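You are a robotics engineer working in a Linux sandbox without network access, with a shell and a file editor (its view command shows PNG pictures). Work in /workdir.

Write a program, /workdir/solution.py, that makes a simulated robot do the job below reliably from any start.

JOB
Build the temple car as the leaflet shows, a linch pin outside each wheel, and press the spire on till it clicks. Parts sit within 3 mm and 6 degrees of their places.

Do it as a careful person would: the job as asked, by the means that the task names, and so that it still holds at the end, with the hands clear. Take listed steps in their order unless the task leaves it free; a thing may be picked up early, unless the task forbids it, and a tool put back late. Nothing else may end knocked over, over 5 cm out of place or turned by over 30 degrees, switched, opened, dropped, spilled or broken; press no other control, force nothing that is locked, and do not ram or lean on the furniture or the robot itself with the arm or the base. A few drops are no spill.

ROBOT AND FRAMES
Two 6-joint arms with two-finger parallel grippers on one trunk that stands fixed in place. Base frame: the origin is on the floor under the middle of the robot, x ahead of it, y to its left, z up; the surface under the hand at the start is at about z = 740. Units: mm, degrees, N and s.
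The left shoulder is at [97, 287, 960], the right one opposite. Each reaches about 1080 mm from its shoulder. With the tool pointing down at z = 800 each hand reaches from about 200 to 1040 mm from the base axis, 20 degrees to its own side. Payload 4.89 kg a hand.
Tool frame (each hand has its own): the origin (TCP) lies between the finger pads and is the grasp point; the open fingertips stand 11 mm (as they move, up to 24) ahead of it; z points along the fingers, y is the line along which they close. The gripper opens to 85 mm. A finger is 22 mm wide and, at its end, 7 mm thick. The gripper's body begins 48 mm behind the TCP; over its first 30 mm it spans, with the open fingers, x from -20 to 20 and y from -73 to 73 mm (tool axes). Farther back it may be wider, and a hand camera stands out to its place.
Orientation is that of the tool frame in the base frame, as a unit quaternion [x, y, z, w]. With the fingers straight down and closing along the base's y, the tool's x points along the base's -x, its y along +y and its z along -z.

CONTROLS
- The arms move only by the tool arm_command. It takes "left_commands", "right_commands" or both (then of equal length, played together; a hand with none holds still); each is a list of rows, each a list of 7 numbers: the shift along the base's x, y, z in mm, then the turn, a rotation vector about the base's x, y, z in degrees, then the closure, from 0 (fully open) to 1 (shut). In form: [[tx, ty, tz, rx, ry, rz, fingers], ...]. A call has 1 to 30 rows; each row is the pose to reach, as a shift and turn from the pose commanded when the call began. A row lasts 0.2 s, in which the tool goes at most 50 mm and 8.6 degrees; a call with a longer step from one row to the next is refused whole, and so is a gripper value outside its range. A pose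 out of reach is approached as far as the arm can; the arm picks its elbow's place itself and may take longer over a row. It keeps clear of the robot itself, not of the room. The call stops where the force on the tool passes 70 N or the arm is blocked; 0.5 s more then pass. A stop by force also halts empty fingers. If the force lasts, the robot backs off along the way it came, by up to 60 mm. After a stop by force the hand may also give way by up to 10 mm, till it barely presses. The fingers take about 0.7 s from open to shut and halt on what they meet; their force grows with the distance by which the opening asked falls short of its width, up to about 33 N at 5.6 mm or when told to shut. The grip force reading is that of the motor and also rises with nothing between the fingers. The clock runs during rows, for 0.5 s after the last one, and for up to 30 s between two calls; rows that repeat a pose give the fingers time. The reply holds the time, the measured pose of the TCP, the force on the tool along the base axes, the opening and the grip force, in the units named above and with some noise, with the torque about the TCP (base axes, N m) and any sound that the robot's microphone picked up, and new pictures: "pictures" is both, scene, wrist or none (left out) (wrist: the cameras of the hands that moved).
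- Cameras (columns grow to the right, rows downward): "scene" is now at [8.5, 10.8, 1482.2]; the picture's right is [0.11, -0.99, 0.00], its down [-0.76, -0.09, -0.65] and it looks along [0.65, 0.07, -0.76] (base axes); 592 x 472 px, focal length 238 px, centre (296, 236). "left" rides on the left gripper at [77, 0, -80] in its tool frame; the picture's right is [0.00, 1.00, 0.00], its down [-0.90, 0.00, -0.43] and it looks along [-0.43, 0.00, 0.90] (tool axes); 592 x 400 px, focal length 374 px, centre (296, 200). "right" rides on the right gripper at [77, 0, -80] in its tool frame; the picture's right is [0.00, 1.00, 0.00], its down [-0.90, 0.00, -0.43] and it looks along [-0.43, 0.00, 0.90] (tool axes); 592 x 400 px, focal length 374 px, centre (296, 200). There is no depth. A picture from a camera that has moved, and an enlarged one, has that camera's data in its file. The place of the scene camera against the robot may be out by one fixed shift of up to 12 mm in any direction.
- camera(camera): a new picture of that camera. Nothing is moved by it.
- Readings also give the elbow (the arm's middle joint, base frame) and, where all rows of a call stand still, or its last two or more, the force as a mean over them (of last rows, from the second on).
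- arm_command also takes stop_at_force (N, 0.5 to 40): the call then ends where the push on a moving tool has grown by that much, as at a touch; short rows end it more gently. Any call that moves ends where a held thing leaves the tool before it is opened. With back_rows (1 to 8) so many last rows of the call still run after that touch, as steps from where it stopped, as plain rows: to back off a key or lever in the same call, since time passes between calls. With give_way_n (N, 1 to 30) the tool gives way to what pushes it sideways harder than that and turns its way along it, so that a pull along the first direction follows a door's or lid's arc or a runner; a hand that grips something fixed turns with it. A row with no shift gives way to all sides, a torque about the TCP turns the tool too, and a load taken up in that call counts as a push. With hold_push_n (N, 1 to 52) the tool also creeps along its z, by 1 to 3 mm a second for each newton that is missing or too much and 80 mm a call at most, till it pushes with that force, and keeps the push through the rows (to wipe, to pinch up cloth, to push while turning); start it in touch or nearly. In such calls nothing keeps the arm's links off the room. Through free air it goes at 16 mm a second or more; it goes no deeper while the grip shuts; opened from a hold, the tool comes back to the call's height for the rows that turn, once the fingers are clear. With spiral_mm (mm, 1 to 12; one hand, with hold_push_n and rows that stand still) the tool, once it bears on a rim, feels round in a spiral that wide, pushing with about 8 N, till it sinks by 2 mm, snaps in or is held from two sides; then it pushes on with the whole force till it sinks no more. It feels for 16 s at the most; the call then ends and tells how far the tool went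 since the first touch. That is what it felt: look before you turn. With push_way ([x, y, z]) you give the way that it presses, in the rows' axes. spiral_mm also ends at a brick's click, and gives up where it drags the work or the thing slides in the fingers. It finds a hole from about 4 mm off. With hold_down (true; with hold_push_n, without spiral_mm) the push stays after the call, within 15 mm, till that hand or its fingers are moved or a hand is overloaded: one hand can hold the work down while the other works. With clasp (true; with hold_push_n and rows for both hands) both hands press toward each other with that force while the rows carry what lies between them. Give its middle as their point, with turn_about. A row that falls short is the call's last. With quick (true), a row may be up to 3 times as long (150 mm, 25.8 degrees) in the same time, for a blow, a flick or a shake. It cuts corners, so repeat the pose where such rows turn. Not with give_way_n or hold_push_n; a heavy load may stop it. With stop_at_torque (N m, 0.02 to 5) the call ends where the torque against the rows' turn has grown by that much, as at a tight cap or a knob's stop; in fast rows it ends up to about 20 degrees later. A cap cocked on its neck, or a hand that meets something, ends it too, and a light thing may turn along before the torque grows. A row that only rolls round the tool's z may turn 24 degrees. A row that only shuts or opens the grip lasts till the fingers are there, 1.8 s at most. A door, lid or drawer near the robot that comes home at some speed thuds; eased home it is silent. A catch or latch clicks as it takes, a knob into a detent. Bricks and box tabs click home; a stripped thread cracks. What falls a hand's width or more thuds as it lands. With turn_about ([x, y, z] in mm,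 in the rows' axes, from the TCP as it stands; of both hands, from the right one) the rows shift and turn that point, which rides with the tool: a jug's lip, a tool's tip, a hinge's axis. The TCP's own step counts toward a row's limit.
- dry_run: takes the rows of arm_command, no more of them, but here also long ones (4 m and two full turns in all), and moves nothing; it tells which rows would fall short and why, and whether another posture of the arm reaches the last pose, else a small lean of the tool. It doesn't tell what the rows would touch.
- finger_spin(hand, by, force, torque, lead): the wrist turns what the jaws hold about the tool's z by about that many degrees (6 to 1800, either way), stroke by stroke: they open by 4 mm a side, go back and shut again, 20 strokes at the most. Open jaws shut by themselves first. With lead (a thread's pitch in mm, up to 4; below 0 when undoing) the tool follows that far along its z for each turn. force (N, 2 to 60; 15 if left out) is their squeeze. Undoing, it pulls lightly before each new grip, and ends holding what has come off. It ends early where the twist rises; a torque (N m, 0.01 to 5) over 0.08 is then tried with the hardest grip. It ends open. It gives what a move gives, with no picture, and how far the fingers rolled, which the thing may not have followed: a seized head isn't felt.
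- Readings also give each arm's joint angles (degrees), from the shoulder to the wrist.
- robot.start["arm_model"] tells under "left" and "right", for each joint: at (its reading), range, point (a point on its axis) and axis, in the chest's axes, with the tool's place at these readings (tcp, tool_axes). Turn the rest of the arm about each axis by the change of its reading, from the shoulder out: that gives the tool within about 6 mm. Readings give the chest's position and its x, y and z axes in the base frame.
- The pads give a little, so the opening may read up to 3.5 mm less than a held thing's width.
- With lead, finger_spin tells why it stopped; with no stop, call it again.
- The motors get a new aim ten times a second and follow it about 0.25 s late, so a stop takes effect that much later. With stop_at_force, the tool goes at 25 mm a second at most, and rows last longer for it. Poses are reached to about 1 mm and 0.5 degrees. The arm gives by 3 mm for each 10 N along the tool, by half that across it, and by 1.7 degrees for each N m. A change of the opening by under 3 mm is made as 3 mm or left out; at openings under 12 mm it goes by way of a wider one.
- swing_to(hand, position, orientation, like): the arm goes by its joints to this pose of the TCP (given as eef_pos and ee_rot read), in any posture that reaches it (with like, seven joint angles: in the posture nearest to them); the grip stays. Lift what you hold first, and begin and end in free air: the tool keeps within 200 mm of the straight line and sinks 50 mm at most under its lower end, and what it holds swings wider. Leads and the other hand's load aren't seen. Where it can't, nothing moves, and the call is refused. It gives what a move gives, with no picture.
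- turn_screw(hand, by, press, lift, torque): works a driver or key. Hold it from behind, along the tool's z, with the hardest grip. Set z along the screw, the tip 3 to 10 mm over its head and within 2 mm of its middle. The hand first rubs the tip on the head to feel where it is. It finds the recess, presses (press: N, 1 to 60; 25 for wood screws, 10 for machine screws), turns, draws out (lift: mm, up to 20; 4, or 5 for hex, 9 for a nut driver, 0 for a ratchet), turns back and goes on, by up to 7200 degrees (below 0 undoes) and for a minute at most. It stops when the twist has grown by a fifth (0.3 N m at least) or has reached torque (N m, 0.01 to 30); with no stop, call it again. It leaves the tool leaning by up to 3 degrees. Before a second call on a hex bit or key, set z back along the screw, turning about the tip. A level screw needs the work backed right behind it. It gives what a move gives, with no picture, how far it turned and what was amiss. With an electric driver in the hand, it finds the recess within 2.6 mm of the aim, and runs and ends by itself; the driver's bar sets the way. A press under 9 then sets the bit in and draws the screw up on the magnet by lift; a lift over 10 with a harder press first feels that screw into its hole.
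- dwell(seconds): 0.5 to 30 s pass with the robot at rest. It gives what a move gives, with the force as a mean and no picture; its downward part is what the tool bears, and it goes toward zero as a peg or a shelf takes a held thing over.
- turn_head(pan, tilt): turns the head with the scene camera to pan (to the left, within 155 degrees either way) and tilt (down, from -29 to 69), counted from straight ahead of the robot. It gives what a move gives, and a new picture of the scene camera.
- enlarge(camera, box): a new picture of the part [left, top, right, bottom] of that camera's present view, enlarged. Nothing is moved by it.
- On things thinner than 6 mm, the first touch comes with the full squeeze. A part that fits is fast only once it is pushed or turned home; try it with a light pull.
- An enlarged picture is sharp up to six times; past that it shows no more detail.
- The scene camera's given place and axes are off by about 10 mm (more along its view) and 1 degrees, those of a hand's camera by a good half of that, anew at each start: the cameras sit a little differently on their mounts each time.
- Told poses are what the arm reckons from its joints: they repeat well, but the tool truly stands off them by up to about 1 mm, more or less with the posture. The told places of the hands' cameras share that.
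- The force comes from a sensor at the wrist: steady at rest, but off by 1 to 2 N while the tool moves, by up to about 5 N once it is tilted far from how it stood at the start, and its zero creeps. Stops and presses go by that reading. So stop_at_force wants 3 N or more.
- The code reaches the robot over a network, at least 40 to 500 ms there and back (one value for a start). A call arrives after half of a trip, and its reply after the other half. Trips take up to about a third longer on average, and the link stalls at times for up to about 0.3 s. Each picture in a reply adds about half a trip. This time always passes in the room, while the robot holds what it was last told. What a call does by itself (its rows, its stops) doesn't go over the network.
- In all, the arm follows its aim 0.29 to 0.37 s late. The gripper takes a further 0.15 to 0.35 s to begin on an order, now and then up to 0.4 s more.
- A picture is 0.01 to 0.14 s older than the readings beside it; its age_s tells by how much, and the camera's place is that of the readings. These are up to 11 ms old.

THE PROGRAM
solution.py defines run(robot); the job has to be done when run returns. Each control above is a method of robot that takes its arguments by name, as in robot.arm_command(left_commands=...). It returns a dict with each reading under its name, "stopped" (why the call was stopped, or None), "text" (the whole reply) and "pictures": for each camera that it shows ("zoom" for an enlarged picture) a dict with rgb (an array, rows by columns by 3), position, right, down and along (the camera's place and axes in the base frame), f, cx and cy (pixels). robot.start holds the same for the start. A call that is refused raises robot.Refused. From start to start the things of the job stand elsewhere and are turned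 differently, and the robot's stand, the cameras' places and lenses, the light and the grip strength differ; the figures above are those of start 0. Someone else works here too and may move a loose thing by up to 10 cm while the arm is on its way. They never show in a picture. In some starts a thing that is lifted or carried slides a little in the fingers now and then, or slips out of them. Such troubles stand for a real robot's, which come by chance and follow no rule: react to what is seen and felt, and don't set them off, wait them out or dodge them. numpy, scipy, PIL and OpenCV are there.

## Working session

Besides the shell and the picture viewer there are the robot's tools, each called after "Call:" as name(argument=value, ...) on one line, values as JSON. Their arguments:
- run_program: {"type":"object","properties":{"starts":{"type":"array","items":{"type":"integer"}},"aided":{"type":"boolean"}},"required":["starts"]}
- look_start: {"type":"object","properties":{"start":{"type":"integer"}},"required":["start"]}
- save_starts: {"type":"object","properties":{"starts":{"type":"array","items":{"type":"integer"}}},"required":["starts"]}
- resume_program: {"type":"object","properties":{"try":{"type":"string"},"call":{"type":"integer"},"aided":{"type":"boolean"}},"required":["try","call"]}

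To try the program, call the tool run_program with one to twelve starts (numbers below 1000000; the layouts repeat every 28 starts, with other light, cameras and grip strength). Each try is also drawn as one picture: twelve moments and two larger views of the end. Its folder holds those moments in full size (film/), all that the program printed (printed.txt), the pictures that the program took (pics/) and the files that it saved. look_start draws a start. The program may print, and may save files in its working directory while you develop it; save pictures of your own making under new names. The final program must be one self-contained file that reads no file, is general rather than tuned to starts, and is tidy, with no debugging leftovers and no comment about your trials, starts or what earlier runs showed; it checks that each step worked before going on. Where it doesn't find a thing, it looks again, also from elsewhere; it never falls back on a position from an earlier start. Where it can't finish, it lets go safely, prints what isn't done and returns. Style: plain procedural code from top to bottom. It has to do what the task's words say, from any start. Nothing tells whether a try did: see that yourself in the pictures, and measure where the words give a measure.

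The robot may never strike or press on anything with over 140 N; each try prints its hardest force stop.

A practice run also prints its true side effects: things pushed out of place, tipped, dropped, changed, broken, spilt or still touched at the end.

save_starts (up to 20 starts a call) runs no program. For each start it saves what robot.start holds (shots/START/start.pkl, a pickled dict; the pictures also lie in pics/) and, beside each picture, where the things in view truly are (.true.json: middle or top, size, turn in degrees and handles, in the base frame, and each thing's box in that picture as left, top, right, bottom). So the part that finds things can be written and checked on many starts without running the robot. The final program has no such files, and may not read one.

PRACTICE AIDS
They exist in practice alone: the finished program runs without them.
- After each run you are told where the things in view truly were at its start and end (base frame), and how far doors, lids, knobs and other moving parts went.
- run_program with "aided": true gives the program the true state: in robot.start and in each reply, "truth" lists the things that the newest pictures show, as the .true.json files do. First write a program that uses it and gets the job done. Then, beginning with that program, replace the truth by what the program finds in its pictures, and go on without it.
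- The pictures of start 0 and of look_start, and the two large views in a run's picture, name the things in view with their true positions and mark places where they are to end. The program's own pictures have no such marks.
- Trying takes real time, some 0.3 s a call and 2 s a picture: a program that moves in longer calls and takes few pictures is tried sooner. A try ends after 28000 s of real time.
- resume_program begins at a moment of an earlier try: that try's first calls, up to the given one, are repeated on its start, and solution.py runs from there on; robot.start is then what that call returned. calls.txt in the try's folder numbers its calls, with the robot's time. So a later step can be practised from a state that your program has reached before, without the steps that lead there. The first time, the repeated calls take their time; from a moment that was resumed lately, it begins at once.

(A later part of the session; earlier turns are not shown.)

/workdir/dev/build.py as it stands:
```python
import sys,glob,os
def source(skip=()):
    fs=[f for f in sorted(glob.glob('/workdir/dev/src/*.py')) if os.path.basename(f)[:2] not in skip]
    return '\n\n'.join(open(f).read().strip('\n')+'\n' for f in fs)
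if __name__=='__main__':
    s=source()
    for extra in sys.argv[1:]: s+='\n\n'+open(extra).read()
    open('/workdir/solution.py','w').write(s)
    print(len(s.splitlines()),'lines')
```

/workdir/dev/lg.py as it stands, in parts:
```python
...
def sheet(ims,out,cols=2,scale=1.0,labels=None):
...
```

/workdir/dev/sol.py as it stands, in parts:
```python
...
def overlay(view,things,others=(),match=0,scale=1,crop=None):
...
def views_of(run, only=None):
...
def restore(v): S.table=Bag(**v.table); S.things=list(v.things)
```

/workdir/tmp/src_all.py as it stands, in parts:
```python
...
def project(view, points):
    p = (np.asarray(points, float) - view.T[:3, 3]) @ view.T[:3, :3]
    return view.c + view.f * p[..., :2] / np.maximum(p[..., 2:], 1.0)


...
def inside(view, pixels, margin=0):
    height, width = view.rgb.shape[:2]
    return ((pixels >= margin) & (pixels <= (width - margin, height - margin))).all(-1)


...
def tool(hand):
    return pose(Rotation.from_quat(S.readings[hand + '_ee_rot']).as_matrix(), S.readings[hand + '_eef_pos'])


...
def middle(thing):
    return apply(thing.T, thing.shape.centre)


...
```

View /workdir/tmp/v.png

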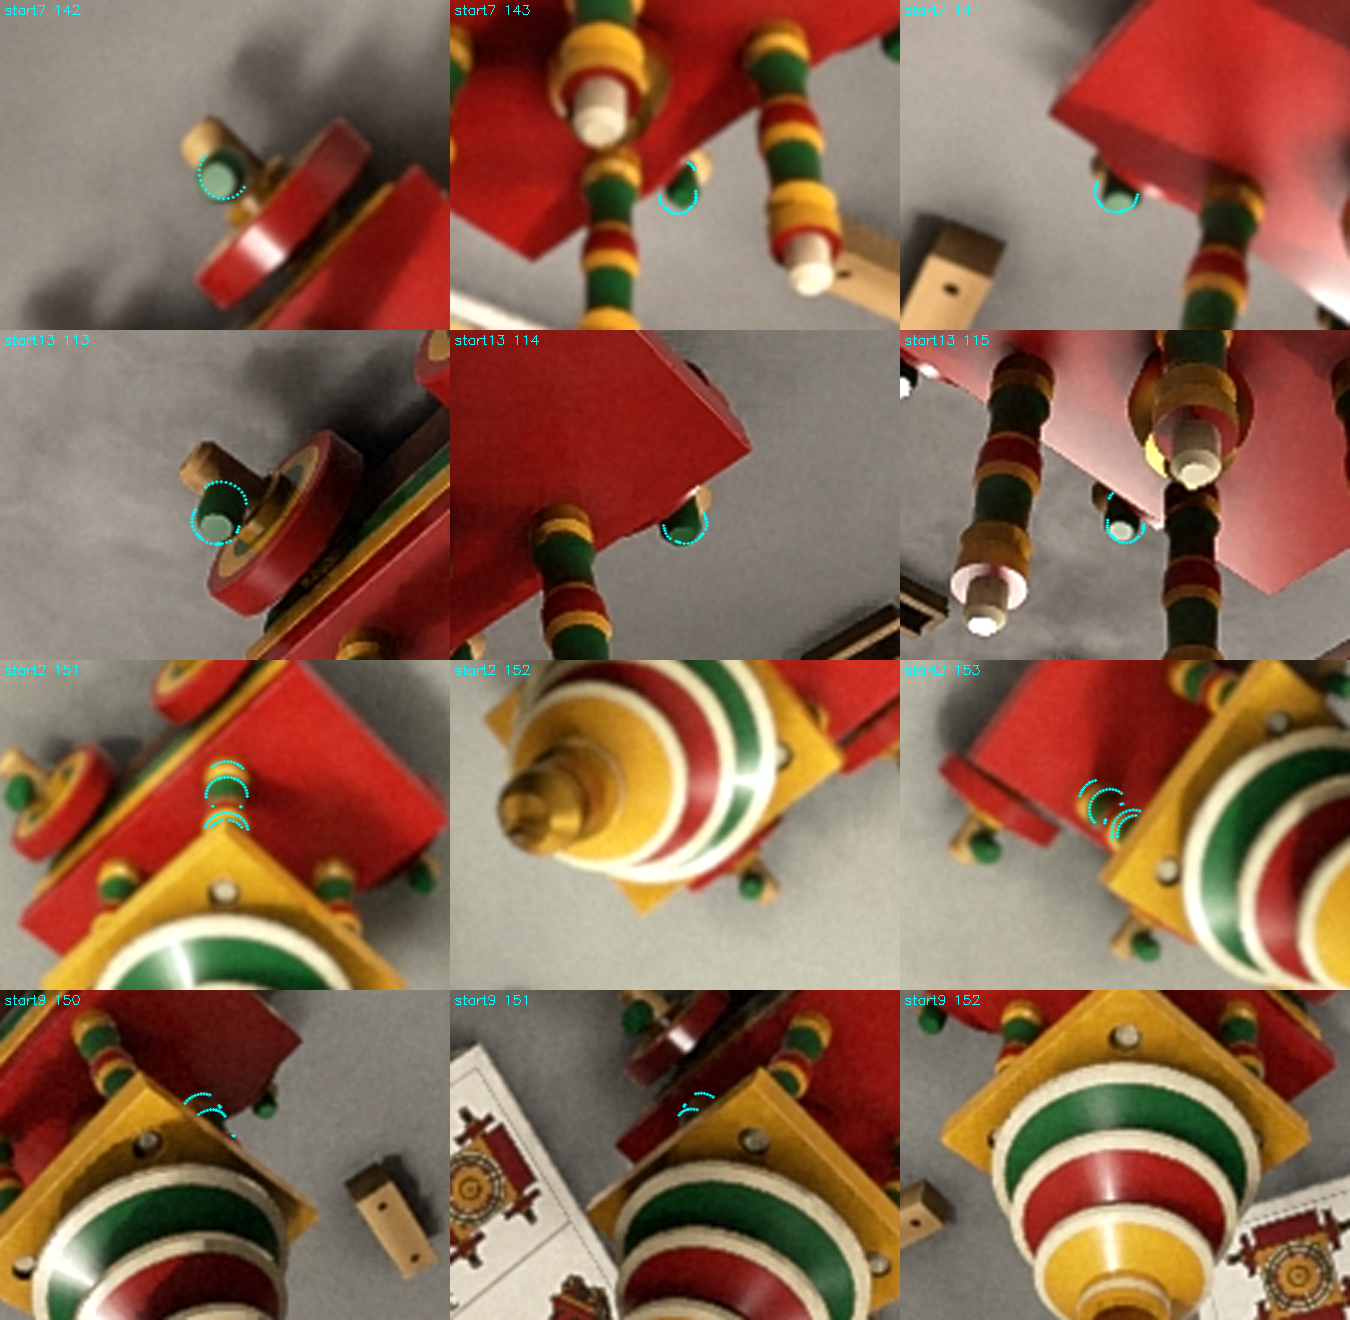

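```bash
cd /workdir/dev; for s in 6 10 12 13; do echo "== $s"; grep -B3 -A4 'TROUBLE stopped.*left the tool' <(grep -v -e ' score ' -e ' -> ' -e confirm -e '^  ' -e ' cal ' -e 'stop:' -e ' car ' -e leaflet -e step ../runs/016_start$s/log.txt) | cut -c1-125; done; echo; for s in 2 3 4 5 6 7 8 9 10 11 12 13; do grep ' load ' ../runs/016_start$s/log.txt | python3 -c "
import sys,re
for l in sys.stdin:
    m=re.findall(r'\[([^\]]*)\]',l); a=[float(x) for x in m[0].split()]; b=[float(x) for x in m[1].split()]
    if max(map(abs,a))>2.6 or max(map(abs,b))>4: print($s,l.strip()[:125])"; done
```

```text
== 6
 230.7 c94 v36 insert wheel (0, 0) met False out 0.28 at [ 0.08 -0.33] F [-0.1  0.6 -1. ]
 234.7 c97 v37 seated wheel 3 ('share', 0.95, 250, 'score', np.float64(1.85), array([-0.03,  0.19,  1.1 ]), np.float64(0.2))
 238.3 c99 v38 pick right wheel [725.4  96.4 768. ] mount gap 13.0 open 68.5 yaw 122.3 slant 0.0
 248.0 c102 v38 TROUBLE stopped in row 7 (right hand): the held thing left the tool; the commanded pose is now the measured o
 266.8 c108 v40 pick right wheel [ 895.5 -539.6  768. ] mount gap 40.0 open 68.5 yaw -150.27 slant 0.0
 276.5 c112 v41 load right right wheel share 0.87 309 moved [ 0.36 -0.04 -0.33] [ 0.    0.01 -0.12] w 56.8
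 281.9 c114 v42 mount right wheel 1 gap 3.07 yaw -35.73
 286.1 c116 v43 load right right wheel share 0.87 308 moved [ 0.06  0.03 -0.08] [-0.   -0.03  0.04] w 56.8
== 10
 326.6 c128 v49 seated wheel 2 ('share', 0.72, 313, 'score', np.float64(1.49), array([-1.09,  0.28,  0.74]), np.float64(0.5))
 326.6 c128 v49 seated wheel 3 ('share', 0.72, 267, 'score', np.float64(1.52), array([-1.16, -0.28,  0.55]), np.float64(0.2))
 337.4 c130 v50 pick left pin [528.8 -76.9 745.8] give gap 40.0 open 15.8 yaw -136.33 slant 0.0
 345.9 c133 v50 TROUBLE stopped in row 6 (left hand): the held thing left the tool; the commanded pose is now the measured on
 365.5 c138 v52 pick right pin [500.8 -79.9 745.8] give gap 40.0 open 15.8 yaw 52.45 slant 0.0
 374.9 c142 v53 load right right pin share 0.8 61 moved [ 0.04 -0.09  0.61] [-0.   -0.2   0.08] w 4.5
 374.9 c142 v53 meeting right [615. 129. 815.] [0.3  0.64 0.71] [-0.91  0.42 -0.  ]
 379.4 c144 v54 load right right pin share 0.89 56 moved [-0.15  0.08  0.25] [-0.    0.05 -0.42] w 4.5
--
 793.1 c318 v112 insert pillar (0, 0) met False out 0.24 at [-0.91 -0.24] F [0.7 0.7 0.6]
 797.1 c321 v113 seated pillar 11 ('share', 0.79, 136, 'score', np.float64(1.5), array([-0.66, -0.29,  1.01]), np.float64(0.0
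 805.4 c324 v114 pick right pillar [ 589.7 -329.8  786.9] mount gap 34.2 open 26.8 yaw -150.0 slant 0.0
 814.0 c327 v114 TROUBLE stopped in row 6 (right hand): the held thing left the tool; the commanded pose is now the measured 
 834.0 c336 v124 survey 
 854.8 c339 v125 pick right pillar [ 529.9 -330.1  786.9] mount gap 39.9 open 26.8 yaw 165.0 slant 0.0
 864.3 c343 v126 load right right pillar share 0.74 211 moved [ 0.39  0.   -0.03] [-0.14  0.42  0.02] w 15.4
 868.1 c345 v127 mount right pillar 10 gap 32.43 yaw -159.68
--
 973.1 c389 v143 seated pillar 12 ('share', 0.87, 514, 'score', np.float64(1.51), array([ 0.07,  0.45, -0.15]), np.float64(0.
 984.1 c392 v144 pick left canopy [826.5 343.8 795.1] mount gap 40.0 open 21 yaw 141.95 slant 0.0
 993.3 c396 v145 load left left canopy share 0.96 308 moved [ 0.73  0.13 -0.98] [ 0.06 -0.08  0.34] w 9.6
 995.9 c397 v145 TROUBLE stopped in row 6 (left hand): the held thing left the tool; the commanded pose is now the measured o
1004.5 c403 v148 pick left canopy [771.5 246.4 807.5] mount gap 40.0 open 21 yaw 129.66 slant 16.11
1013.6 c407 v149 load left left canopy share 0.95 263 moved [0.4  0.06 0.26] [-0.17  0.04 -0.49] w 9.9
1019.0 c409 v150 mount left canopy 13 gap 40.0 yaw 109.75
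1021.9 c411 v151 load left left canopy share 0.9 266 moved [-0.06 -0.    0.09] [0.11 0.02 0.06] w 9.9
== 12
== 13
 302.1 c115 v46 pick right pin [ 794.  -403.   745.4] give gap 40.0 open 15.8 yaw -120.21 slant 0.0
 311.6 c119 v47 load right right pin share 0.69 68 moved [-0.81 -0.2   0.15] [0.   0.03 0.16] w 4.8
 311.6 c119 v47 meeting right [625. 128. 815.] [-0.    0.71  0.71] [-1. -0.  0.]
 314.9 c120 v47 TROUBLE stopped in row 5 (right hand): the held thing left the tool; the commanded pose is now the measured o
 324.3 c124 v49 pick right pin [ 811.1 -476.4  745.4] give gap 40.0 open 15.8 yaw -151.06 slant 0.0
 333.8 c128 v50 load right right pin share 0.82 57 moved [-0.62 -0.18  0.84] [-0.    0.18  0.05] w 4.4
 333.8 c128 v50 meeting right [625. 127. 816.] [-0.    0.71  0.71] [-1. -0.  0.]
 333.8 c129 v50    heard: thud
 339.0 c129 v50 TROUBLE stopped in row 14 (right hand): the held thing left the tool; the commanded pose is now the measured 
 350.9 c133 v52 pick right pin [ 742.5 -164.4  745.4] give gap 30.32 open 15.8 yaw -148.26 slant 0.0
 360.3 c137 v53 load right right pin share 0.9 59 moved [-0.5  -0.18  0.4 ] [-0.    0.14  0.11] w 4.8
 360.3 c137 v53 meeting right [625. 127. 815.] [-0.    0.71  0.71] [-1. -0.  0.]
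 368.0 c139 v54 load right right pin share 0.67 66 moved [-0.26  0.02  0.49] [-0.   -0.04 -0.24] w 4.8

5 669.4 c271 v93 load right right pillar share 0.75 199 moved [ 0.74 -0.07  2.8 ] [ 0.32 -0.33  0.03] w 15.5
10 697.6 c272 v96 load left left urn share 0.57 58 moved [-0.39 -0.17 -1.9 ] [  0.08 -14.44   0.22] w 31.4
12 1147.9 c463 v164 load right right green tier share 0.91 227 moved [ 0.38 -0.01  6.42] [ 0.02  0.54 -0.  ] w 50.0
12 1268.2 c520 v185 load right right green tier share 0.94 226 moved [-1.34 -0.02  4.26] [ 0.02 -1.67  0.02] w 50.0
```

```bash
cd /workdir/dev; F() { grep -v -e ' score ' -e ' -> ' -e '^  ' -e ' cal ' -e 'stop:' -e ' car ' -e leaflet -e step ../runs/016_start$1/log.txt; }; F 5 | grep -B3 -A3 'not seen in' | cut -c1-140; F 9 | grep -B4 -A7 'shut to' | cut -c1-140; for s in 2 3 4 5 6 7 8 9 10 11 12 13; do echo -n "$s: "; grep -c 'met True' ../runs/016_start$s/log.txt | tr '\n' ' '; grep ' insert ' ../runs/016_start$s/log.txt | grep -v '(0, 0) met False' | cut -c1-100 | tr '\n' '|'; grep ' press ' ../runs/016_start$s/log.txt | awk '{printf "%s:%s ", $5,$6}'; tail -1 ../runs/016_start$s/log.txt; done
```

```text
 497.6 c203 v73 load right right pin share 0.88 56 moved [-1.35  0.05  0.15] [ 0.07  0.1  -0.  ] w 12.1
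 513.9 c207 v74 mount right pin 4 gap 3.45 yaw -1.85
 518.1 c209 v75 load right right pin share 0.22 55 moved [-0.22  0.05 -2.05] [ 0.04  0.38 -0.01] w 12.1
 518.1 c209 v75 TROUBLE the pin is not seen in the fingers
 521.8 c210 v75 put down pin [894.98 -84.86 741.04]
 539.7 c217 v76 confirm pin [ 892.6 -102.6  745.9] moved [-2.8 -2.4 -0. ] agree 0.77 share 0.88 89
 545.7 c219 v77 confirm pin [ 892.6 -102.   745.9] moved [ 0.   0.7 -0. ] agree 0.87 share 0.85 99
 513.6 c190 v69 confirm pillar [ 579.4 -279.8  786.4] moved [-0.6 -0.   0. ] agree 0.66 share 0.86 125
 513.6 c190 v69 confirm pillar [ 639.8 -279.9  786.4] moved [-0.4  0.   0. ] agree 0.74 share 0.92 146
 513.6 c190 v69 confirm pin [ 685.2 -295.1  745.3] moved [ 0.4 -0.1 -0. ] agree 0.93 share 1.0 83
 513.6 c190 v69 pick right pin [ 685.2 -295.1  745.3] spare gap 14.7 open 46 yaw 126.47 slant 0.0
 523.4 c193 v69 TROUBLE the fingers shut to 0 mm on the pin
 526.6 c194 v69 move aside pillar [ 640. -280.  786.] 2
 531.9 c196 v70 confirm green tier [ 606.8 -380.9  751.4] moved [-0.2 -0.5  0. ] agree 0.86 share 0.96 264
 531.9 c196 v70 confirm pillar rack [ 609.7 -280.2  745.3] moved [-0.2 -0.3 -0. ] agree 1.0 share 1.0 41
 531.9 c196 v70 confirm wheel rack [ 685.9 -201.3  743.3] moved [ 1.2 -2.  -0. ] agree 0.59 share 0.48 75
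 531.9 c196 v70 confirm pillar [ 579.7 -280.1  786.4] moved [ 0.3 -0.2 -0. ] agree 0.66 share 0.82 129
 531.9 c196 v70 confirm pillar [ 640.  -280.2  786.4] moved [ 0.2 -0.3 -0. ] agree 0.66 share 0.92 146
 531.9 c196 v70 confirm pin [ 685.2 -295.1  745.3] moved [0. 0. 0.] agree -1.0 share 0.0 73
2: 1  485.0 c195 v71 insert pin (0, 0) met True out 0.33 at [-0.    0.59] F [-0.5 -0.3  1.1]|15:-0.83 24:-2.33 1155.1 c481 v180 end 2507.7
3: 1 1048.8 c440 v153 insert red tier (0, 0) met True out 0.5 at [0.14 0.34] F [0.5 0.3 0.8]|15:-1.8 1202.3 c508 v176 end 2700.24
4: 3  768.2 c341 v120 insert canopy (0, 0) met True out 1.5 at [-0.22  0.01] F [-1.   0.9  0.6]| 833.3 c371 v130 insert red tier (0, 0) met True out 0.62 at [0.16 0.23] F [-0.7  0.4  0.6]| 911.0 c410 v143 insert spire (0, 0) met True out 1.68 at [ 0.81 -0.55] F [-0.7  0.3  0.1]|15:-0.7 24:-1.8  952.4 c427 v147 end 2776.78
5: 1 1206.6 c510 v171 insert spire (0, 0) met True out 1.5 at [-0.36 -0.39] F [0.1 0.5 1.2]|15:-1.26 24:-2.26 1250.2 c527 v175 end 2667.24
6: 1  225.0 c91 v35 insert wheel (0, 0) met True out 38.14 at [-0.17  0.01] F [ 1.1  0.8 -0.3]| 552.5 c255 v85 end 1605.45
7: 0 1462.3 c554 v245 end 3131.51
8: 2  538.8 c214 v76 insert pin (0, 0) met True out 0.58 at [-0.5 -0. ] F [0.6 0.2 1. ]|1189.6 c525 v183 insert spire (0, 0) met True out 1.39 at [ 0.33 -0.26] F [ 0.9 -0.7  1.7]|15:-1.38 24:-2.28 1233.1 c542 v187 end 3207.23
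9: 1 1074.1 c429 v148 insert spire (0, 0) met True out 1.05 at [ 0.11 -0.15] F [-0.1  0.7 -0.3]|15:-1.2 24:-2.4 1733.9 c637 v268 end 3106.43
10: 4  414.9 c157 v58 insert pin (0, 0) met True out 0.36 at [-0.13 -0.38] F [0.7 0.5 0.3]| 584.8 c222 v79 insert pin (0, 0) met True out 0.22 at [0.38 0.1 ] F [-0.1  0.4  0.3]| 673.1 c259 v91 insert pin (0, 0) met True out 0.17 at [0.29 0.11] F [0.7 0.5 1.1]|1206.1 c494 v178 insert spire (0, 0) met True out 1.33 at [0.04 0.44] F [-0.3  0.2  0.5]|15:-1.33 24:-2.33 1297.8 c527 v188 end 2847.73
11: 1 1017.6 c420 v147 insert spire (0, 0) met True out 1.91 at [ 0.18 -0.28] F [-1.5  0.5  0.5]|15:-0.42 24:-1.72 1062.5 c437 v151 end 3009.93
12: 1  985.9 c388 v136 insert canopy (0, 0) met True out 1.45 at [ 0.19 -0.56] F [0.1 0.1 0.7]|1351.7 c558 v198 end 3086.92
13: 2  631.7 c241 v86 insert pin (0, 0) met True out 0.56 at [0.07 0.15] F [-0.1 -0.1  0.9]| 665.7 c256 v91 insert urn (0, 0) met True out -0.0 at [ 0.03 -0.35] F [ 0.2 -0.5  1.2]|1455.9 c490 v245 end 2983.49
```

```bash
cd /workdir/dev; python3 - <<'E'
from sol import *
ims=[]
for run,i in (('016_start5',75),('016_start10',96),('016_start10',146),('016_start10',148),('016_start6',39),('016_start12',140)):
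    v=views_of(run,[i])[i]; restore(v)
    for t in v.things:
        if t.state=='held': t.T=v.tool@t.hold
    near=[t for t in v.things if t.name!='leaflet' and inside(v,project(v,middle(t)),-150) and (middle(t)-v.T[:3,3])@v.T[:3,2]>30]
    ims.append(overlay(v,near))
sheet(ims,'/workdir/tmp/v.png',3,1,list(range(6)))
E
```

```text
(no output)
```

View /workdir/tmp/v.png

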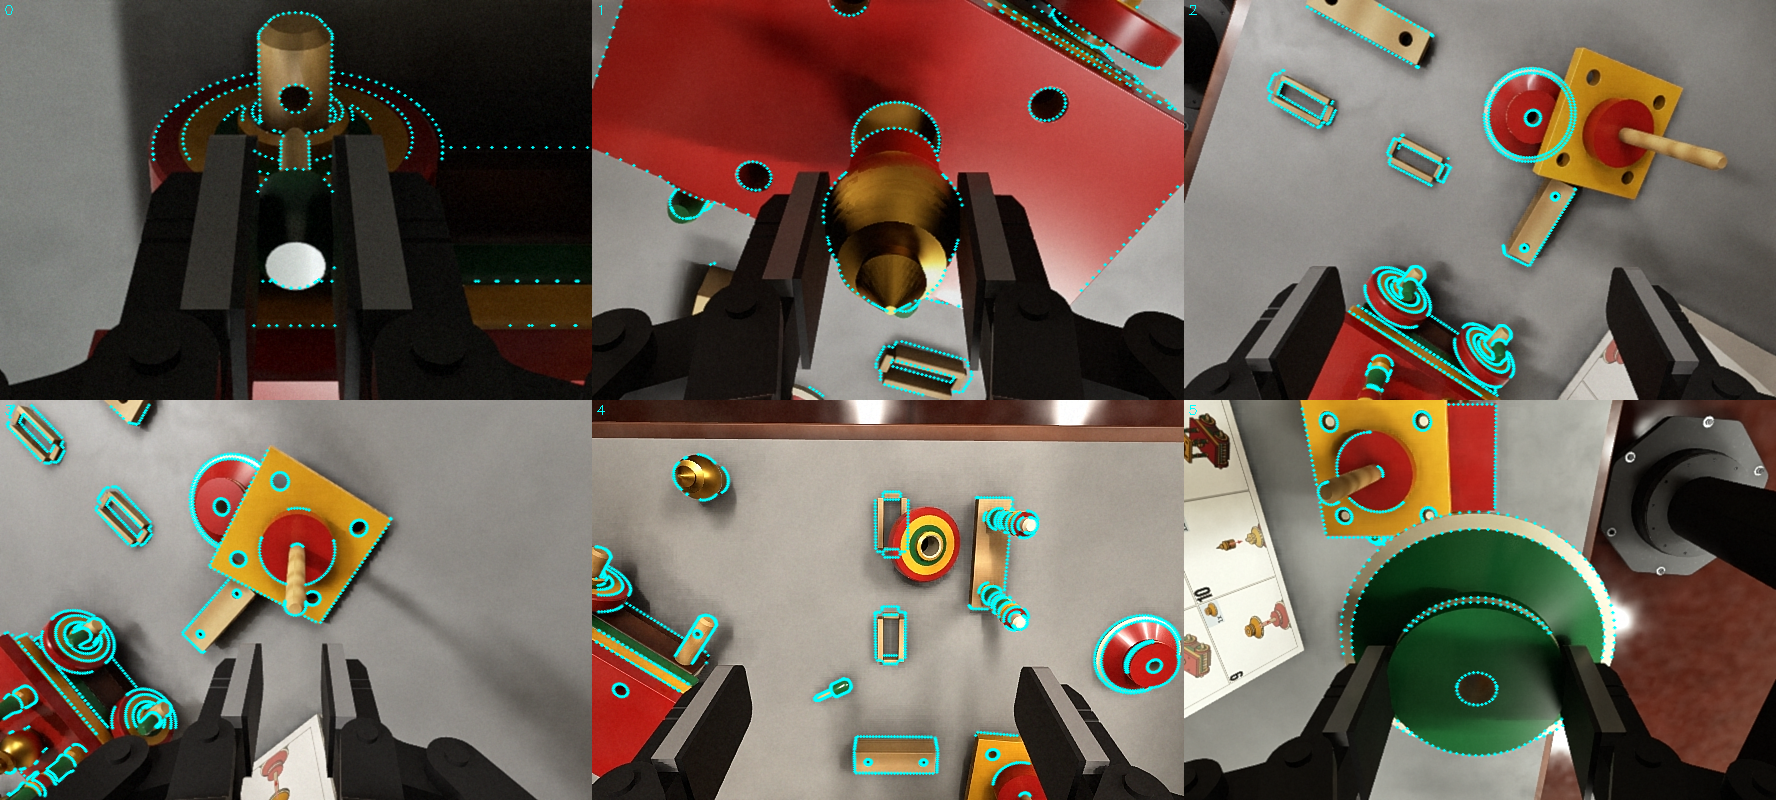

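```bash
cd /workdir/dev; wc -l src/*.py; cat src/00_head.py src/05_trace.py src/10_geometry.py src/20_parts.py
```

```text
    21 src/00_head.py
     2 src/05_trace.py
   230 src/10_geometry.py
   126 src/20_parts.py
   205 src/30_vision.py
   149 src/40_arms.py
   188 src/50_motion.py
   290 src/55_finding.py
   216 src/60_looking.py
   373 src/70_handling.py
   147 src/75_site.py
   311 src/80_mounting.py
   109 src/90_job.py
  2367 total
"""Builds the toy temple car of the leaflet: wheels, linch pins, urn, pillars, canopy, roof tiers, spire."""

from types import SimpleNamespace

import cv2
import numpy as np
from scipy import ndimage
from scipy.optimize import least_squares
from scipy.spatial import cKDTree
from scipy.spatial.transform import Rotation

X, Y, Z = np.eye(3)
RED, GREEN, GOLD, WOOD, CREAM, DARK, PLAIN, HOLE = range(8)


class Bag(SimpleNamespace):
    """A record that equals only itself."""
    __eq__ = object.__eq__
    __ne__ = object.__ne__
    __hash__ = object.__hash__

def TRACE(*a): pass
def KEEP(*a, **k): pass
# ---------------------------------------------------------------- poses

def unit(v):
    v = np.asarray(v, float)
    return v / np.linalg.norm(v)


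def pose(R=None, p=(0, 0, 0)):
    T = np.eye(4)
    if R is not None:
        T[:3, :3] = R
    T[:3, 3] = p
    return T


def shift(x, y=None, z=None):
    return pose(None, x if y is None else (x, y, z))


def turn(axis, degrees):
    x, y, z = {'x': X, 'y': Y, 'z': Z}[axis] if isinstance(axis, str) else unit(axis)
    K = np.array([[0, -z, y], [z, 0, -x], [-y, x, 0]])
    a = np.radians(degrees)
    return pose(np.eye(3) + np.sin(a) * K + (1 - np.cos(a)) * K @ K)


def inverse(T):
    return pose(T[:3, :3].T, -T[:3, :3].T @ T[:3, 3])


def apply(T, points):
    return np.asarray(points, float) @ T[:3, :3].T + T[:3, 3]


def about(point, T):
    """The turn T, made about a point."""
    return shift(point) @ T @ shift(-np.asarray(point))


def rotation_vector(R):
    return Rotation.from_matrix(R[:3, :3]).as_rotvec()


def rotation(vector):
    return pose(Rotation.from_rotvec(vector).as_matrix())


def angle(a, b):
    return np.degrees(np.arccos(np.clip(unit(a) @ unit(b), -1, 1)))


def swing(a, b):
    """The shortest turn that takes direction a to direction b."""
    axis = np.cross(a, b)
    if np.linalg.norm(axis) < 1e-9:
        axis = np.cross(a, X if abs(unit(a)[0]) < 0.9 else Y)
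    return turn(axis, angle(a, b))


def heading(v):
    return np.degrees(np.arctan2(v[1], v[0]))


def wrap(degrees):
    return (degrees + 180) % 360 - 180


def downward(yaw, lean=0, roll=0):
    """Fingers down, the camera's side facing yaw; a lean above 0 raises the camera."""
    return turn('z', yaw) @ turn('x', 180) @ turn('y', lean) @ turn('x', roll)


# ---------------------------------------------------------------- solids

def lathe(*rows, place=None):
    """A turned solid from rows (radius, height, colour up to the next row)."""
    return Bag(T=np.eye(4) if place is None else place, line=np.array([r[:2] for r in rows], float),
               colours=np.array([r[2] for r in rows[:-1]]))


def block(x, y, z, colour):
    return np.array([x[0], y[0], z[0], x[1], y[1], z[1], colour], float)


def spot(centre, radius, colour):
    """The mouth of an upright hole."""
    return np.array([*centre, radius, colour], float)


def solid(lathes=(), blocks=(), spots=()):
    shape = Bag(lathes=list(lathes), blocks=np.array(blocks).reshape(-1, 7),
                spots=np.array(spots).reshape(-1, 5))
    shape.skin = skin_points(shape, 2.5)
    shape.centre = (shape.skin.min(0) + shape.skin.max(0)) / 2
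    shape.radius = np.linalg.norm(shape.skin - shape.centre, axis=1).max() + 0.5
    shape.creases = crease_points(shape)
    return shape


def ring(radius, z, spacing):
    a = np.linspace(0, 2 * np.pi, max(8, int(2 * np.pi * radius / spacing)), endpoint=False)
    return (np.c_[radius * np.cos(a), radius * np.sin(a), np.full(len(a), z)],
            np.c_[-np.sin(a), np.cos(a), np.zeros(len(a))])


def skin_points(shape, spacing):
    points = []
    for body in shape.lathes:
        for a, b in zip(body.line[:-1], body.line[1:]):
            for s in np.linspace(0, 1, int(np.linalg.norm(b - a) / spacing) + 1, endpoint=False):
                points.append(apply(body.T, ring(*(a + s * (b - a)), spacing)[0]))
        points.append(apply(body.T, ring(*body.line[-1], spacing)[0]))
    for b in shape.blocks:
        step = max(spacing, np.max(b[3:6] - b[:3]) / 80)
        ticks = [np.linspace(b[k], b[k + 3], int((b[k + 3] - b[k]) / step) + 2) for k in range(3)]
        for k in range(3):
            face = [t[[0, -1]] if j == k else t for j, t in enumerate(ticks)]
            points.append(np.stack(np.meshgrid(*face), -1).reshape(-1, 3))
    return np.concatenate(points)


def crease_points(shape):
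    """Points and tangents along all edges that stay in place as the view changes."""
    points, tangents = [], []
    for body in shape.lathes:
        for radius, z in body.line:
            if radius > 1:
                p, t = ring(radius, z, 1.0 + radius / 25)
                points.append(apply(body.T, p))
                tangents.append(t @ body.T[:3, :3].T)
    for b in shape.blocks:
        for k in range(3):
            length = b[k + 3] - b[k]
            along = np.arange(b[k] + 1.5, b[k + 3] - 1, 2 + length / 80)
            for i in (0, 3):
                for j in (0, 3):
                    p = np.zeros((len(along), 3))
                    p[:, k], p[:, (k + 1) % 3], p[:, (k + 2) % 3] = along, b[(k + 1) % 3 + i], b[(k + 2) % 3 + j]
                    points.append(p)
                    tangents.append(np.tile(np.eye(3)[k], (len(p), 1)))
    for x, y, z, radius, _ in shape.spots:
        p, t = ring(radius, z, 1.2)
        eye = np.array([x, y, z + 1e4])
        rays = p + (x, y, 0) - eye
        rays /= np.linalg.norm(rays, axis=1, keepdims=True)
        points.append(eye + cast(shape, np.eye(4), eye, rays)[0][:, None] * rays)
        tangents.append(t)
    return np.concatenate(points), np.concatenate(tangents)


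def outline_points(shape, eye):
    """Edge points and tangents: the creases, and the flanks of round faces as seen from the eye."""
    points, tangents = [shape.creases[0]], [shape.creases[1]]
    for body in shape.lathes:
        e = apply(inverse(body.T), eye)
        far, bearing = np.hypot(e[0], e[1]) + 1e-9, np.arctan2(e[1], e[0])
        for (r0, z0), (r1, z1) in zip(body.line[:-1], body.line[1:]):
            if abs(z1 - z0) < 0.3:
                continue
            cosine = (r0 - (r1 - r0) / (z1 - z0) * (z0 - e[2])) / far
            if abs(cosine) >= 1:
                continue
            count = max(1, round(np.hypot(r1 - r0, z1 - z0) / 1.2))
            s = (np.arange(count)[:, None] + 0.5) / count
            for a in (bearing + np.arccos(cosine), bearing - np.arccos(cosine)):
                p0 = np.array([r0 * np.cos(a), r0 * np.sin(a), z0])
                p1 = np.array([r1 * np.cos(a), r1 * np.sin(a), z1])
                points.append(apply(body.T, p0 + s * (p1 - p0)))
                tangents.append(np.tile(body.T[:3, :3] @ unit(p1 - p0), (count, 1)))
    return np.concatenate(points), np.concatenate(tangents)


def cast_lathe(body, eye, rays):
    to_local = inverse(body.T)
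    o, d = apply(to_local, eye), rays @ to_local[:3, :3].T
    start = -(d @ o)
    o = o + start[:, None] * d
    (r0, z0), (r1, z1) = body.line[:-1].T, body.line[1:].T
    z1 = np.where(np.abs(z1 - z0) < 1e-3, z0 + 1e-3, z1)
    slope = (r1 - r0) / (z1 - z0)
    a, b = r0 + slope * (o[:, 2:] - z0), slope * d[:, 2:]
    A = (d[:, :2] ** 2).sum(1)[:, None] - b * b
    B = (o[:, :2] * d[:, :2]).sum(1)[:, None] - a * b
    C = (o[:, :2] ** 2).sum(1)[:, None] - a * a
    best = np.full(a.shape, np.inf)
    with np.errstate(invalid='ignore', divide='ignore'):
        root = np.sqrt(B * B - A * C)
        for t in ((-B - root) / A, (-B + root) / A):
            z = o[:, 2:] + t * d[:, 2:]
            best = np.where(((z - z0) * (z - z1) <= 0) & (t < best), t, best)
    return best.min(1) + start, body.colours[best.argmin(1)]


def cast_blocks(blocks, eye, rays):
    d = np.where(np.abs(rays) < 1e-9, 1e-9, rays)[:, None]
    t0, t1 = (blocks[:, :3] - eye) / d, (blocks[:, 3:6] - eye) / d
    enter, leave = np.minimum(t0, t1).max(2), np.maximum(t0, t1).min(2)
    t = np.where((enter <= leave) & (enter > 0), enter, np.inf)
    return t.min(1), blocks[t.argmin(1), 6].astype(int)


def cast(shape, T, eye, rays):
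    """Distance to the shape at pose T along each unit ray, and the colour that the ray meets."""
    eye, rays = apply(inverse(T), eye), rays @ T[:3, :3]
    depth, colour = np.full(len(rays), np.inf), np.full(len(rays), PLAIN)
    to_centre = shape.centre - eye
    along = rays @ to_centre
    near = np.flatnonzero((to_centre @ to_centre - along ** 2 < shape.radius ** 2) & (along > -shape.radius))
    if not len(near):
        return depth, colour
    hits = [cast_lathe(body, eye, rays[near]) for body in shape.lathes]
    if len(shape.blocks):
        hits.append(cast_blocks(shape.blocks, eye, rays[near]))
    for t, c in hits:
        first = (t < depth[near]) & (t > 0)
        depth[near[first]], colour[near[first]] = t[first], c[first]
    met = np.flatnonzero(np.isfinite(depth))
    p = eye + depth[met, None] * rays[met]
    for x, y, z, radius, c in shape.spots:
        colour[met[(np.hypot(p[:, 0] - x, p[:, 1] - y) < radius) & (np.abs(p[:, 2] - z) < 0.9)]] = c
    return depth, colour


def cast_all(things, eye, rays):
    depth, colour = np.full(len(rays), np.inf), np.full(len(rays), PLAIN)
    for thing in things:
        t, c = cast(thing.shape, thing.T, eye, rays)
        first = t < depth
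        depth[first], colour[first] = t[first], c[first]
    return depth, colour
# ---------------------------------------------------------------- the kit, in mm, each part standing on z = 0

DECK = 78.0
SIDE = 45.0
AXLE_HEIGHT, AXLE_OFFSET, AXLE_END, PIN_PLACE = 32.3, 46.0, 88.0, 75.6
POST = 31.0
PEG = 10.0
DRUM, TIER, MAST = 26.0, 24.0, 110.3
LEAFLET_LEAN = 31.0
CORNERS = [(1, 1), (1, -1), (-1, 1), (-1, -1)]


def tier_shape(rim, band, collar, colour):
    return solid([lathe((5.8, 0, colour), (rim, 0, CREAM), (rim, 3, CREAM), (band, 4.6, colour),
                        (collar, 13.4, colour), (collar, 17.2, CREAM), (collar, 20.3, colour),
                        (collar, TIER, colour), (5.8, TIER, HOLE), (5.8, 0, HOLE))])


def kit_shapes():
    axle = [(0, -AXLE_END, WOOD), (5, -AXLE_END, WOOD), (7, 2.5 - AXLE_END, WOOD),
            (7, AXLE_END - 2.5, WOOD), (5, AXLE_END, WOOD), (0, AXLE_END, WOOD)]
    wide = (-SIDE, SIDE)
    return {
        'body': solid(
            [lathe(*axle, place=shift(0, s * AXLE_OFFSET, AXLE_HEIGHT) @ turn('y', 90)) for s in (1, -1)],
            [block(wide, (-81, 81), (66, DECK), RED), block(wide, (-74, 74), (54.5, 66), GOLD),
             block(wide, (-67, 67), (42.5, 54.5), GREEN), block(wide, (-60, 60), (18, 42.5), DARK),
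             block((-40, 40), (-55, 55), (0, 18), DARK)],
            [spot((a * POST, b * POST, DECK), 5, HOLE) for a, b in CORNERS] + [spot((0, 0, DECK), 12.5, HOLE)]
            + [spot((a * PIN_PLACE, b * AXLE_OFFSET, AXLE_HEIGHT + 6.7), 3, HOLE) for a, b in CORNERS]),
        'wheel': solid([lathe(
            (7.6, -10, CREAM), (9, -11, GOLD), (11, -10, GOLD), (11, -6, GREEN), (16, -6, GOLD), (23, -6, RED),
            (28, -6, RED), (29, -5, RED), (29, 5, RED), (28, 6, RED), (23, 6, GOLD), (16, 6, GREEN),
            (11, 6, GOLD), (11, 10, GOLD), (9, 11, CREAM), (7.6, 10, HOLE), (7.6, -10, HOLE))]),
        'pin': solid([lathe((0, 0, WOOD), (1.2, 0, WOOD), (2.4, 3, WOOD), (2.4, 19, GREEN), (5, 19, GREEN),
                            (6, 20, GREEN), (6, 32, GREEN), (4, 35, GREEN), (0, 35, GREEN))]),
        'urn': solid([lathe((0, 0, GOLD), (9.5, 0, GOLD), (11.7, 2, GOLD), (11.7, 12, GOLD), (10, 13, GOLD), (13.5, 17, GOLD),
                            (16, 24, GOLD), (14, 31, GOLD), (7, 36, GOLD), (11, 39, GOLD), (6, 41, GOLD),
                            (7, 44, GOLD), (1, 51, GOLD), (0, 51, GOLD))]),
        'pillar': solid([lathe(
            (0, 0, CREAM), (3, 0, CREAM), (4.5, 2, CREAM), (4.5, 10, GOLD), (8, 10, GOLD), (8, 16, GOLD),
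            (6, 18.5, GOLD), (7.8, 22.3, GREEN), (6.2, 26.5, GREEN), (6.6, 38.2, GOLD), (7.8, 41.2, RED),
            (7.8, 49.2, GOLD), (6.6, 52.2, GREEN), (6.2, 63.5, GREEN), (7.8, 67.7, GOLD), (6, 71.5, GOLD),
            (8, 74, GOLD), (8, 80, RED), (4.5, 80, CREAM), (4.5, 88, CREAM), (3, 90, CREAM), (0, 90, CREAM))]),
        'canopy': solid(
            [lathe((25, 10, RED), (25, DRUM, RED), (5, DRUM, WOOD), (5, MAST - 3, WOOD), (3, MAST, WOOD),
                   (0, MAST, WOOD))],
            [block((-47, 47), (-47, 47), (0, 10), GOLD)],
            [spot((a * POST, b * POST, 10), 5.6, HOLE) for a, b in CORNERS]),
        'green tier': tier_shape(46, 42, 26, GREEN),
        'red tier': tier_shape(37, 33.5, 20, RED),
        'yellow tier': tier_shape(28, 25, 14, GOLD),
        'spire': solid([lathe((0, 12, HOLE), (5.2, 12, HOLE), (5.2, 2, GOLD), (7, 0, GOLD), (11, 0, GOLD),
                              (11, 14, GOLD), (8, 14, GOLD), (12, 19, GOLD), (11.5, 24, GOLD), (4, 29, GOLD),
                              (7, 32, GOLD), (3, 35.7, GOLD), (0.5, 46, GOLD), (0, 46, GOLD))]),
        'pillar rack': solid([], [block((-45, 45), (-13, 13), (0, 12), WOOD)]),
        'pin rack': solid([], [block((-38, 38), (-12, 12), (0, 21), WOOD)],
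                          [spot((s * 25.5, 0, 21), 3, HOLE) for s in (1, -1)]),
        'wheel rack': solid([], [block((-21, 21), (7, 13), (0, 8), WOOD), block((-21, 21), (-13, -7), (0, 8), WOOD),
                                 block((20, 26), (-7, 7), (0, 5), WOOD), block((-26, -20), (-7, 7), (0, 5), WOOD)]),
        'leaflet': solid([], [block((0, 2), (-215, 215), (0, 305), CREAM)]),
    }


SHAPES = kit_shapes()

RACKS = ('pillar rack', 'pin rack', 'wheel rack')

# How each thing can rest on the table: the tilt of its z, and the range of turns in which it looks different.
RESTS = {'body': [(0, 180)], 'wheel': [(90, 180), (0, 0)], 'pin': [(90, 360)], 'urn': [(0, 0), (80.5, 360)],
         'pillar': [(0, 0), (90, 360)], 'canopy': [(0, 90)], 'green tier': [(0, 0)], 'red tier': [(0, 0)],
         'yellow tier': [(0, 0)], 'spire': [(85, 360), (0, 0)],
         'pillar rack': [(0, 180)], 'pin rack': [(0, 180)], 'wheel rack': [(0, 180)]}

# How things may also lie after a fall.
UPSETS = {'pin': [(180, 0)], 'canopy': [(113.5, 360)], 'green tier': [(180, 0)], 'red tier': [(180, 0)],
          'yellow tier': [(180, 0)]}


def grip(use, way, height, width, depth, offset=0):
    """A way to hold a part: at a height on its z, the fingertips `depth` past that place."""
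    axes = {'top': turn('x', 180), 'bottom': np.eye(4), 'side': turn('y', -90), 'other side': turn('y', 90),
            'ends': turn('y', 90) @ turn('z', 90), 'other ends': turn('y', 90) @ turn('z', -90)}[way]
    return Bag(use=use, frame=shift(0, 0, height) @ axes @ shift(offset, 0, 0), width=width, depth=depth)


def side_grips(use, heights, width, depth):
    return [grip(use, way, height, width, depth) for height in heights for way in ('side', 'other side')]


def end_grips(length, depth):
    return [grip('spare', way, length / 2, length, depth, offset)
            for offset in (0, 7, -7) for way in ('ends', 'other ends')]


# The first grip is the one for mounting; 'give' grips leave room for it; 'spare' ones only move the part.
GRIPS = {
    'wheel': [grip('mount', 'side', 0, 57.5, 8, 6.5), grip('give', 'top', 0, 57.5, 7),
              *side_grips('spare', (0, 10), 57.5, 5), grip('spare', 'ends', 0, 12, -13)],
    'pin': [grip('mount', 'top', 29, 12, 5.5, 4), *side_grips('give', (5,), 4.8, 6),
            *side_grips('spare', (33, 39), 12, 6), *side_grips('spare', (-2, -5), 4.8, 6), *end_grips(35, 6),
            grip('spare', 'bottom', 7, 4.8, 6)],
    'urn': [grip('mount', 'top', 24, 31.5, 7), *side_grips('give', (-1,), 23.4, 8),
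            *side_grips('spare', (24, 31), 31.5, 8)],
    'pillar': [grip('mount', 'top', 73, 15.8, 8), *side_grips('give', (33, 16), 15.8, 7),
               *side_grips('spare', (57, 74), 15.8, 7)],
    'canopy': [grip('mount', 'top', 82, 10, 12), *side_grips('spare', (55,), 10, 9)],
    'green tier': [grip('mount', 'top', 20, 52, 5)],
    'red tier': [grip('mount', 'top', 20, 40, 5)],
    'yellow tier': [grip('mount', 'top', 20, 28, 5)],
    'spire': [grip('mount', 'top', 21, 24, 5), *side_grips('give', (0,), 22, 8), *side_grips('spare', (-6,), 22, 8),
              *side_grips('spare', (22, 29), 24, 8), *end_grips(46, 8)],
}


def leaflet_steps():
    """The places on the body in the leaflet's order; each part goes in against its own z, for `stroke` mm."""
    roof = DECK + 70
    places = [('wheel', shift(a * 56.5, b * AXLE_OFFSET, AXLE_HEIGHT) @ turn('y', 90 * a), 42.5) for a, b in CORNERS]
    places += [('pin', shift(a * PIN_PLACE, b * AXLE_OFFSET, AXLE_HEIGHT - 12), 19) for a, b in CORNERS]
    places += [('urn', shift(0, 0, DECK - 12), 12)]
    places += [('pillar', shift(a * POST, b * POST, DECK - PEG), PEG) for a, b in CORNERS]
    places += [('canopy', shift(0, 0, roof), PEG)]
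    places += [(name, shift(0, 0, roof + DRUM + k * TIER), MAST - DRUM - k * TIER)
               for k, name in enumerate(('green tier', 'red tier', 'yellow tier', 'spire'))]
    return [Bag(name=name, seat=seat, stroke=stroke, part=None) for name, seat, stroke in places]
```

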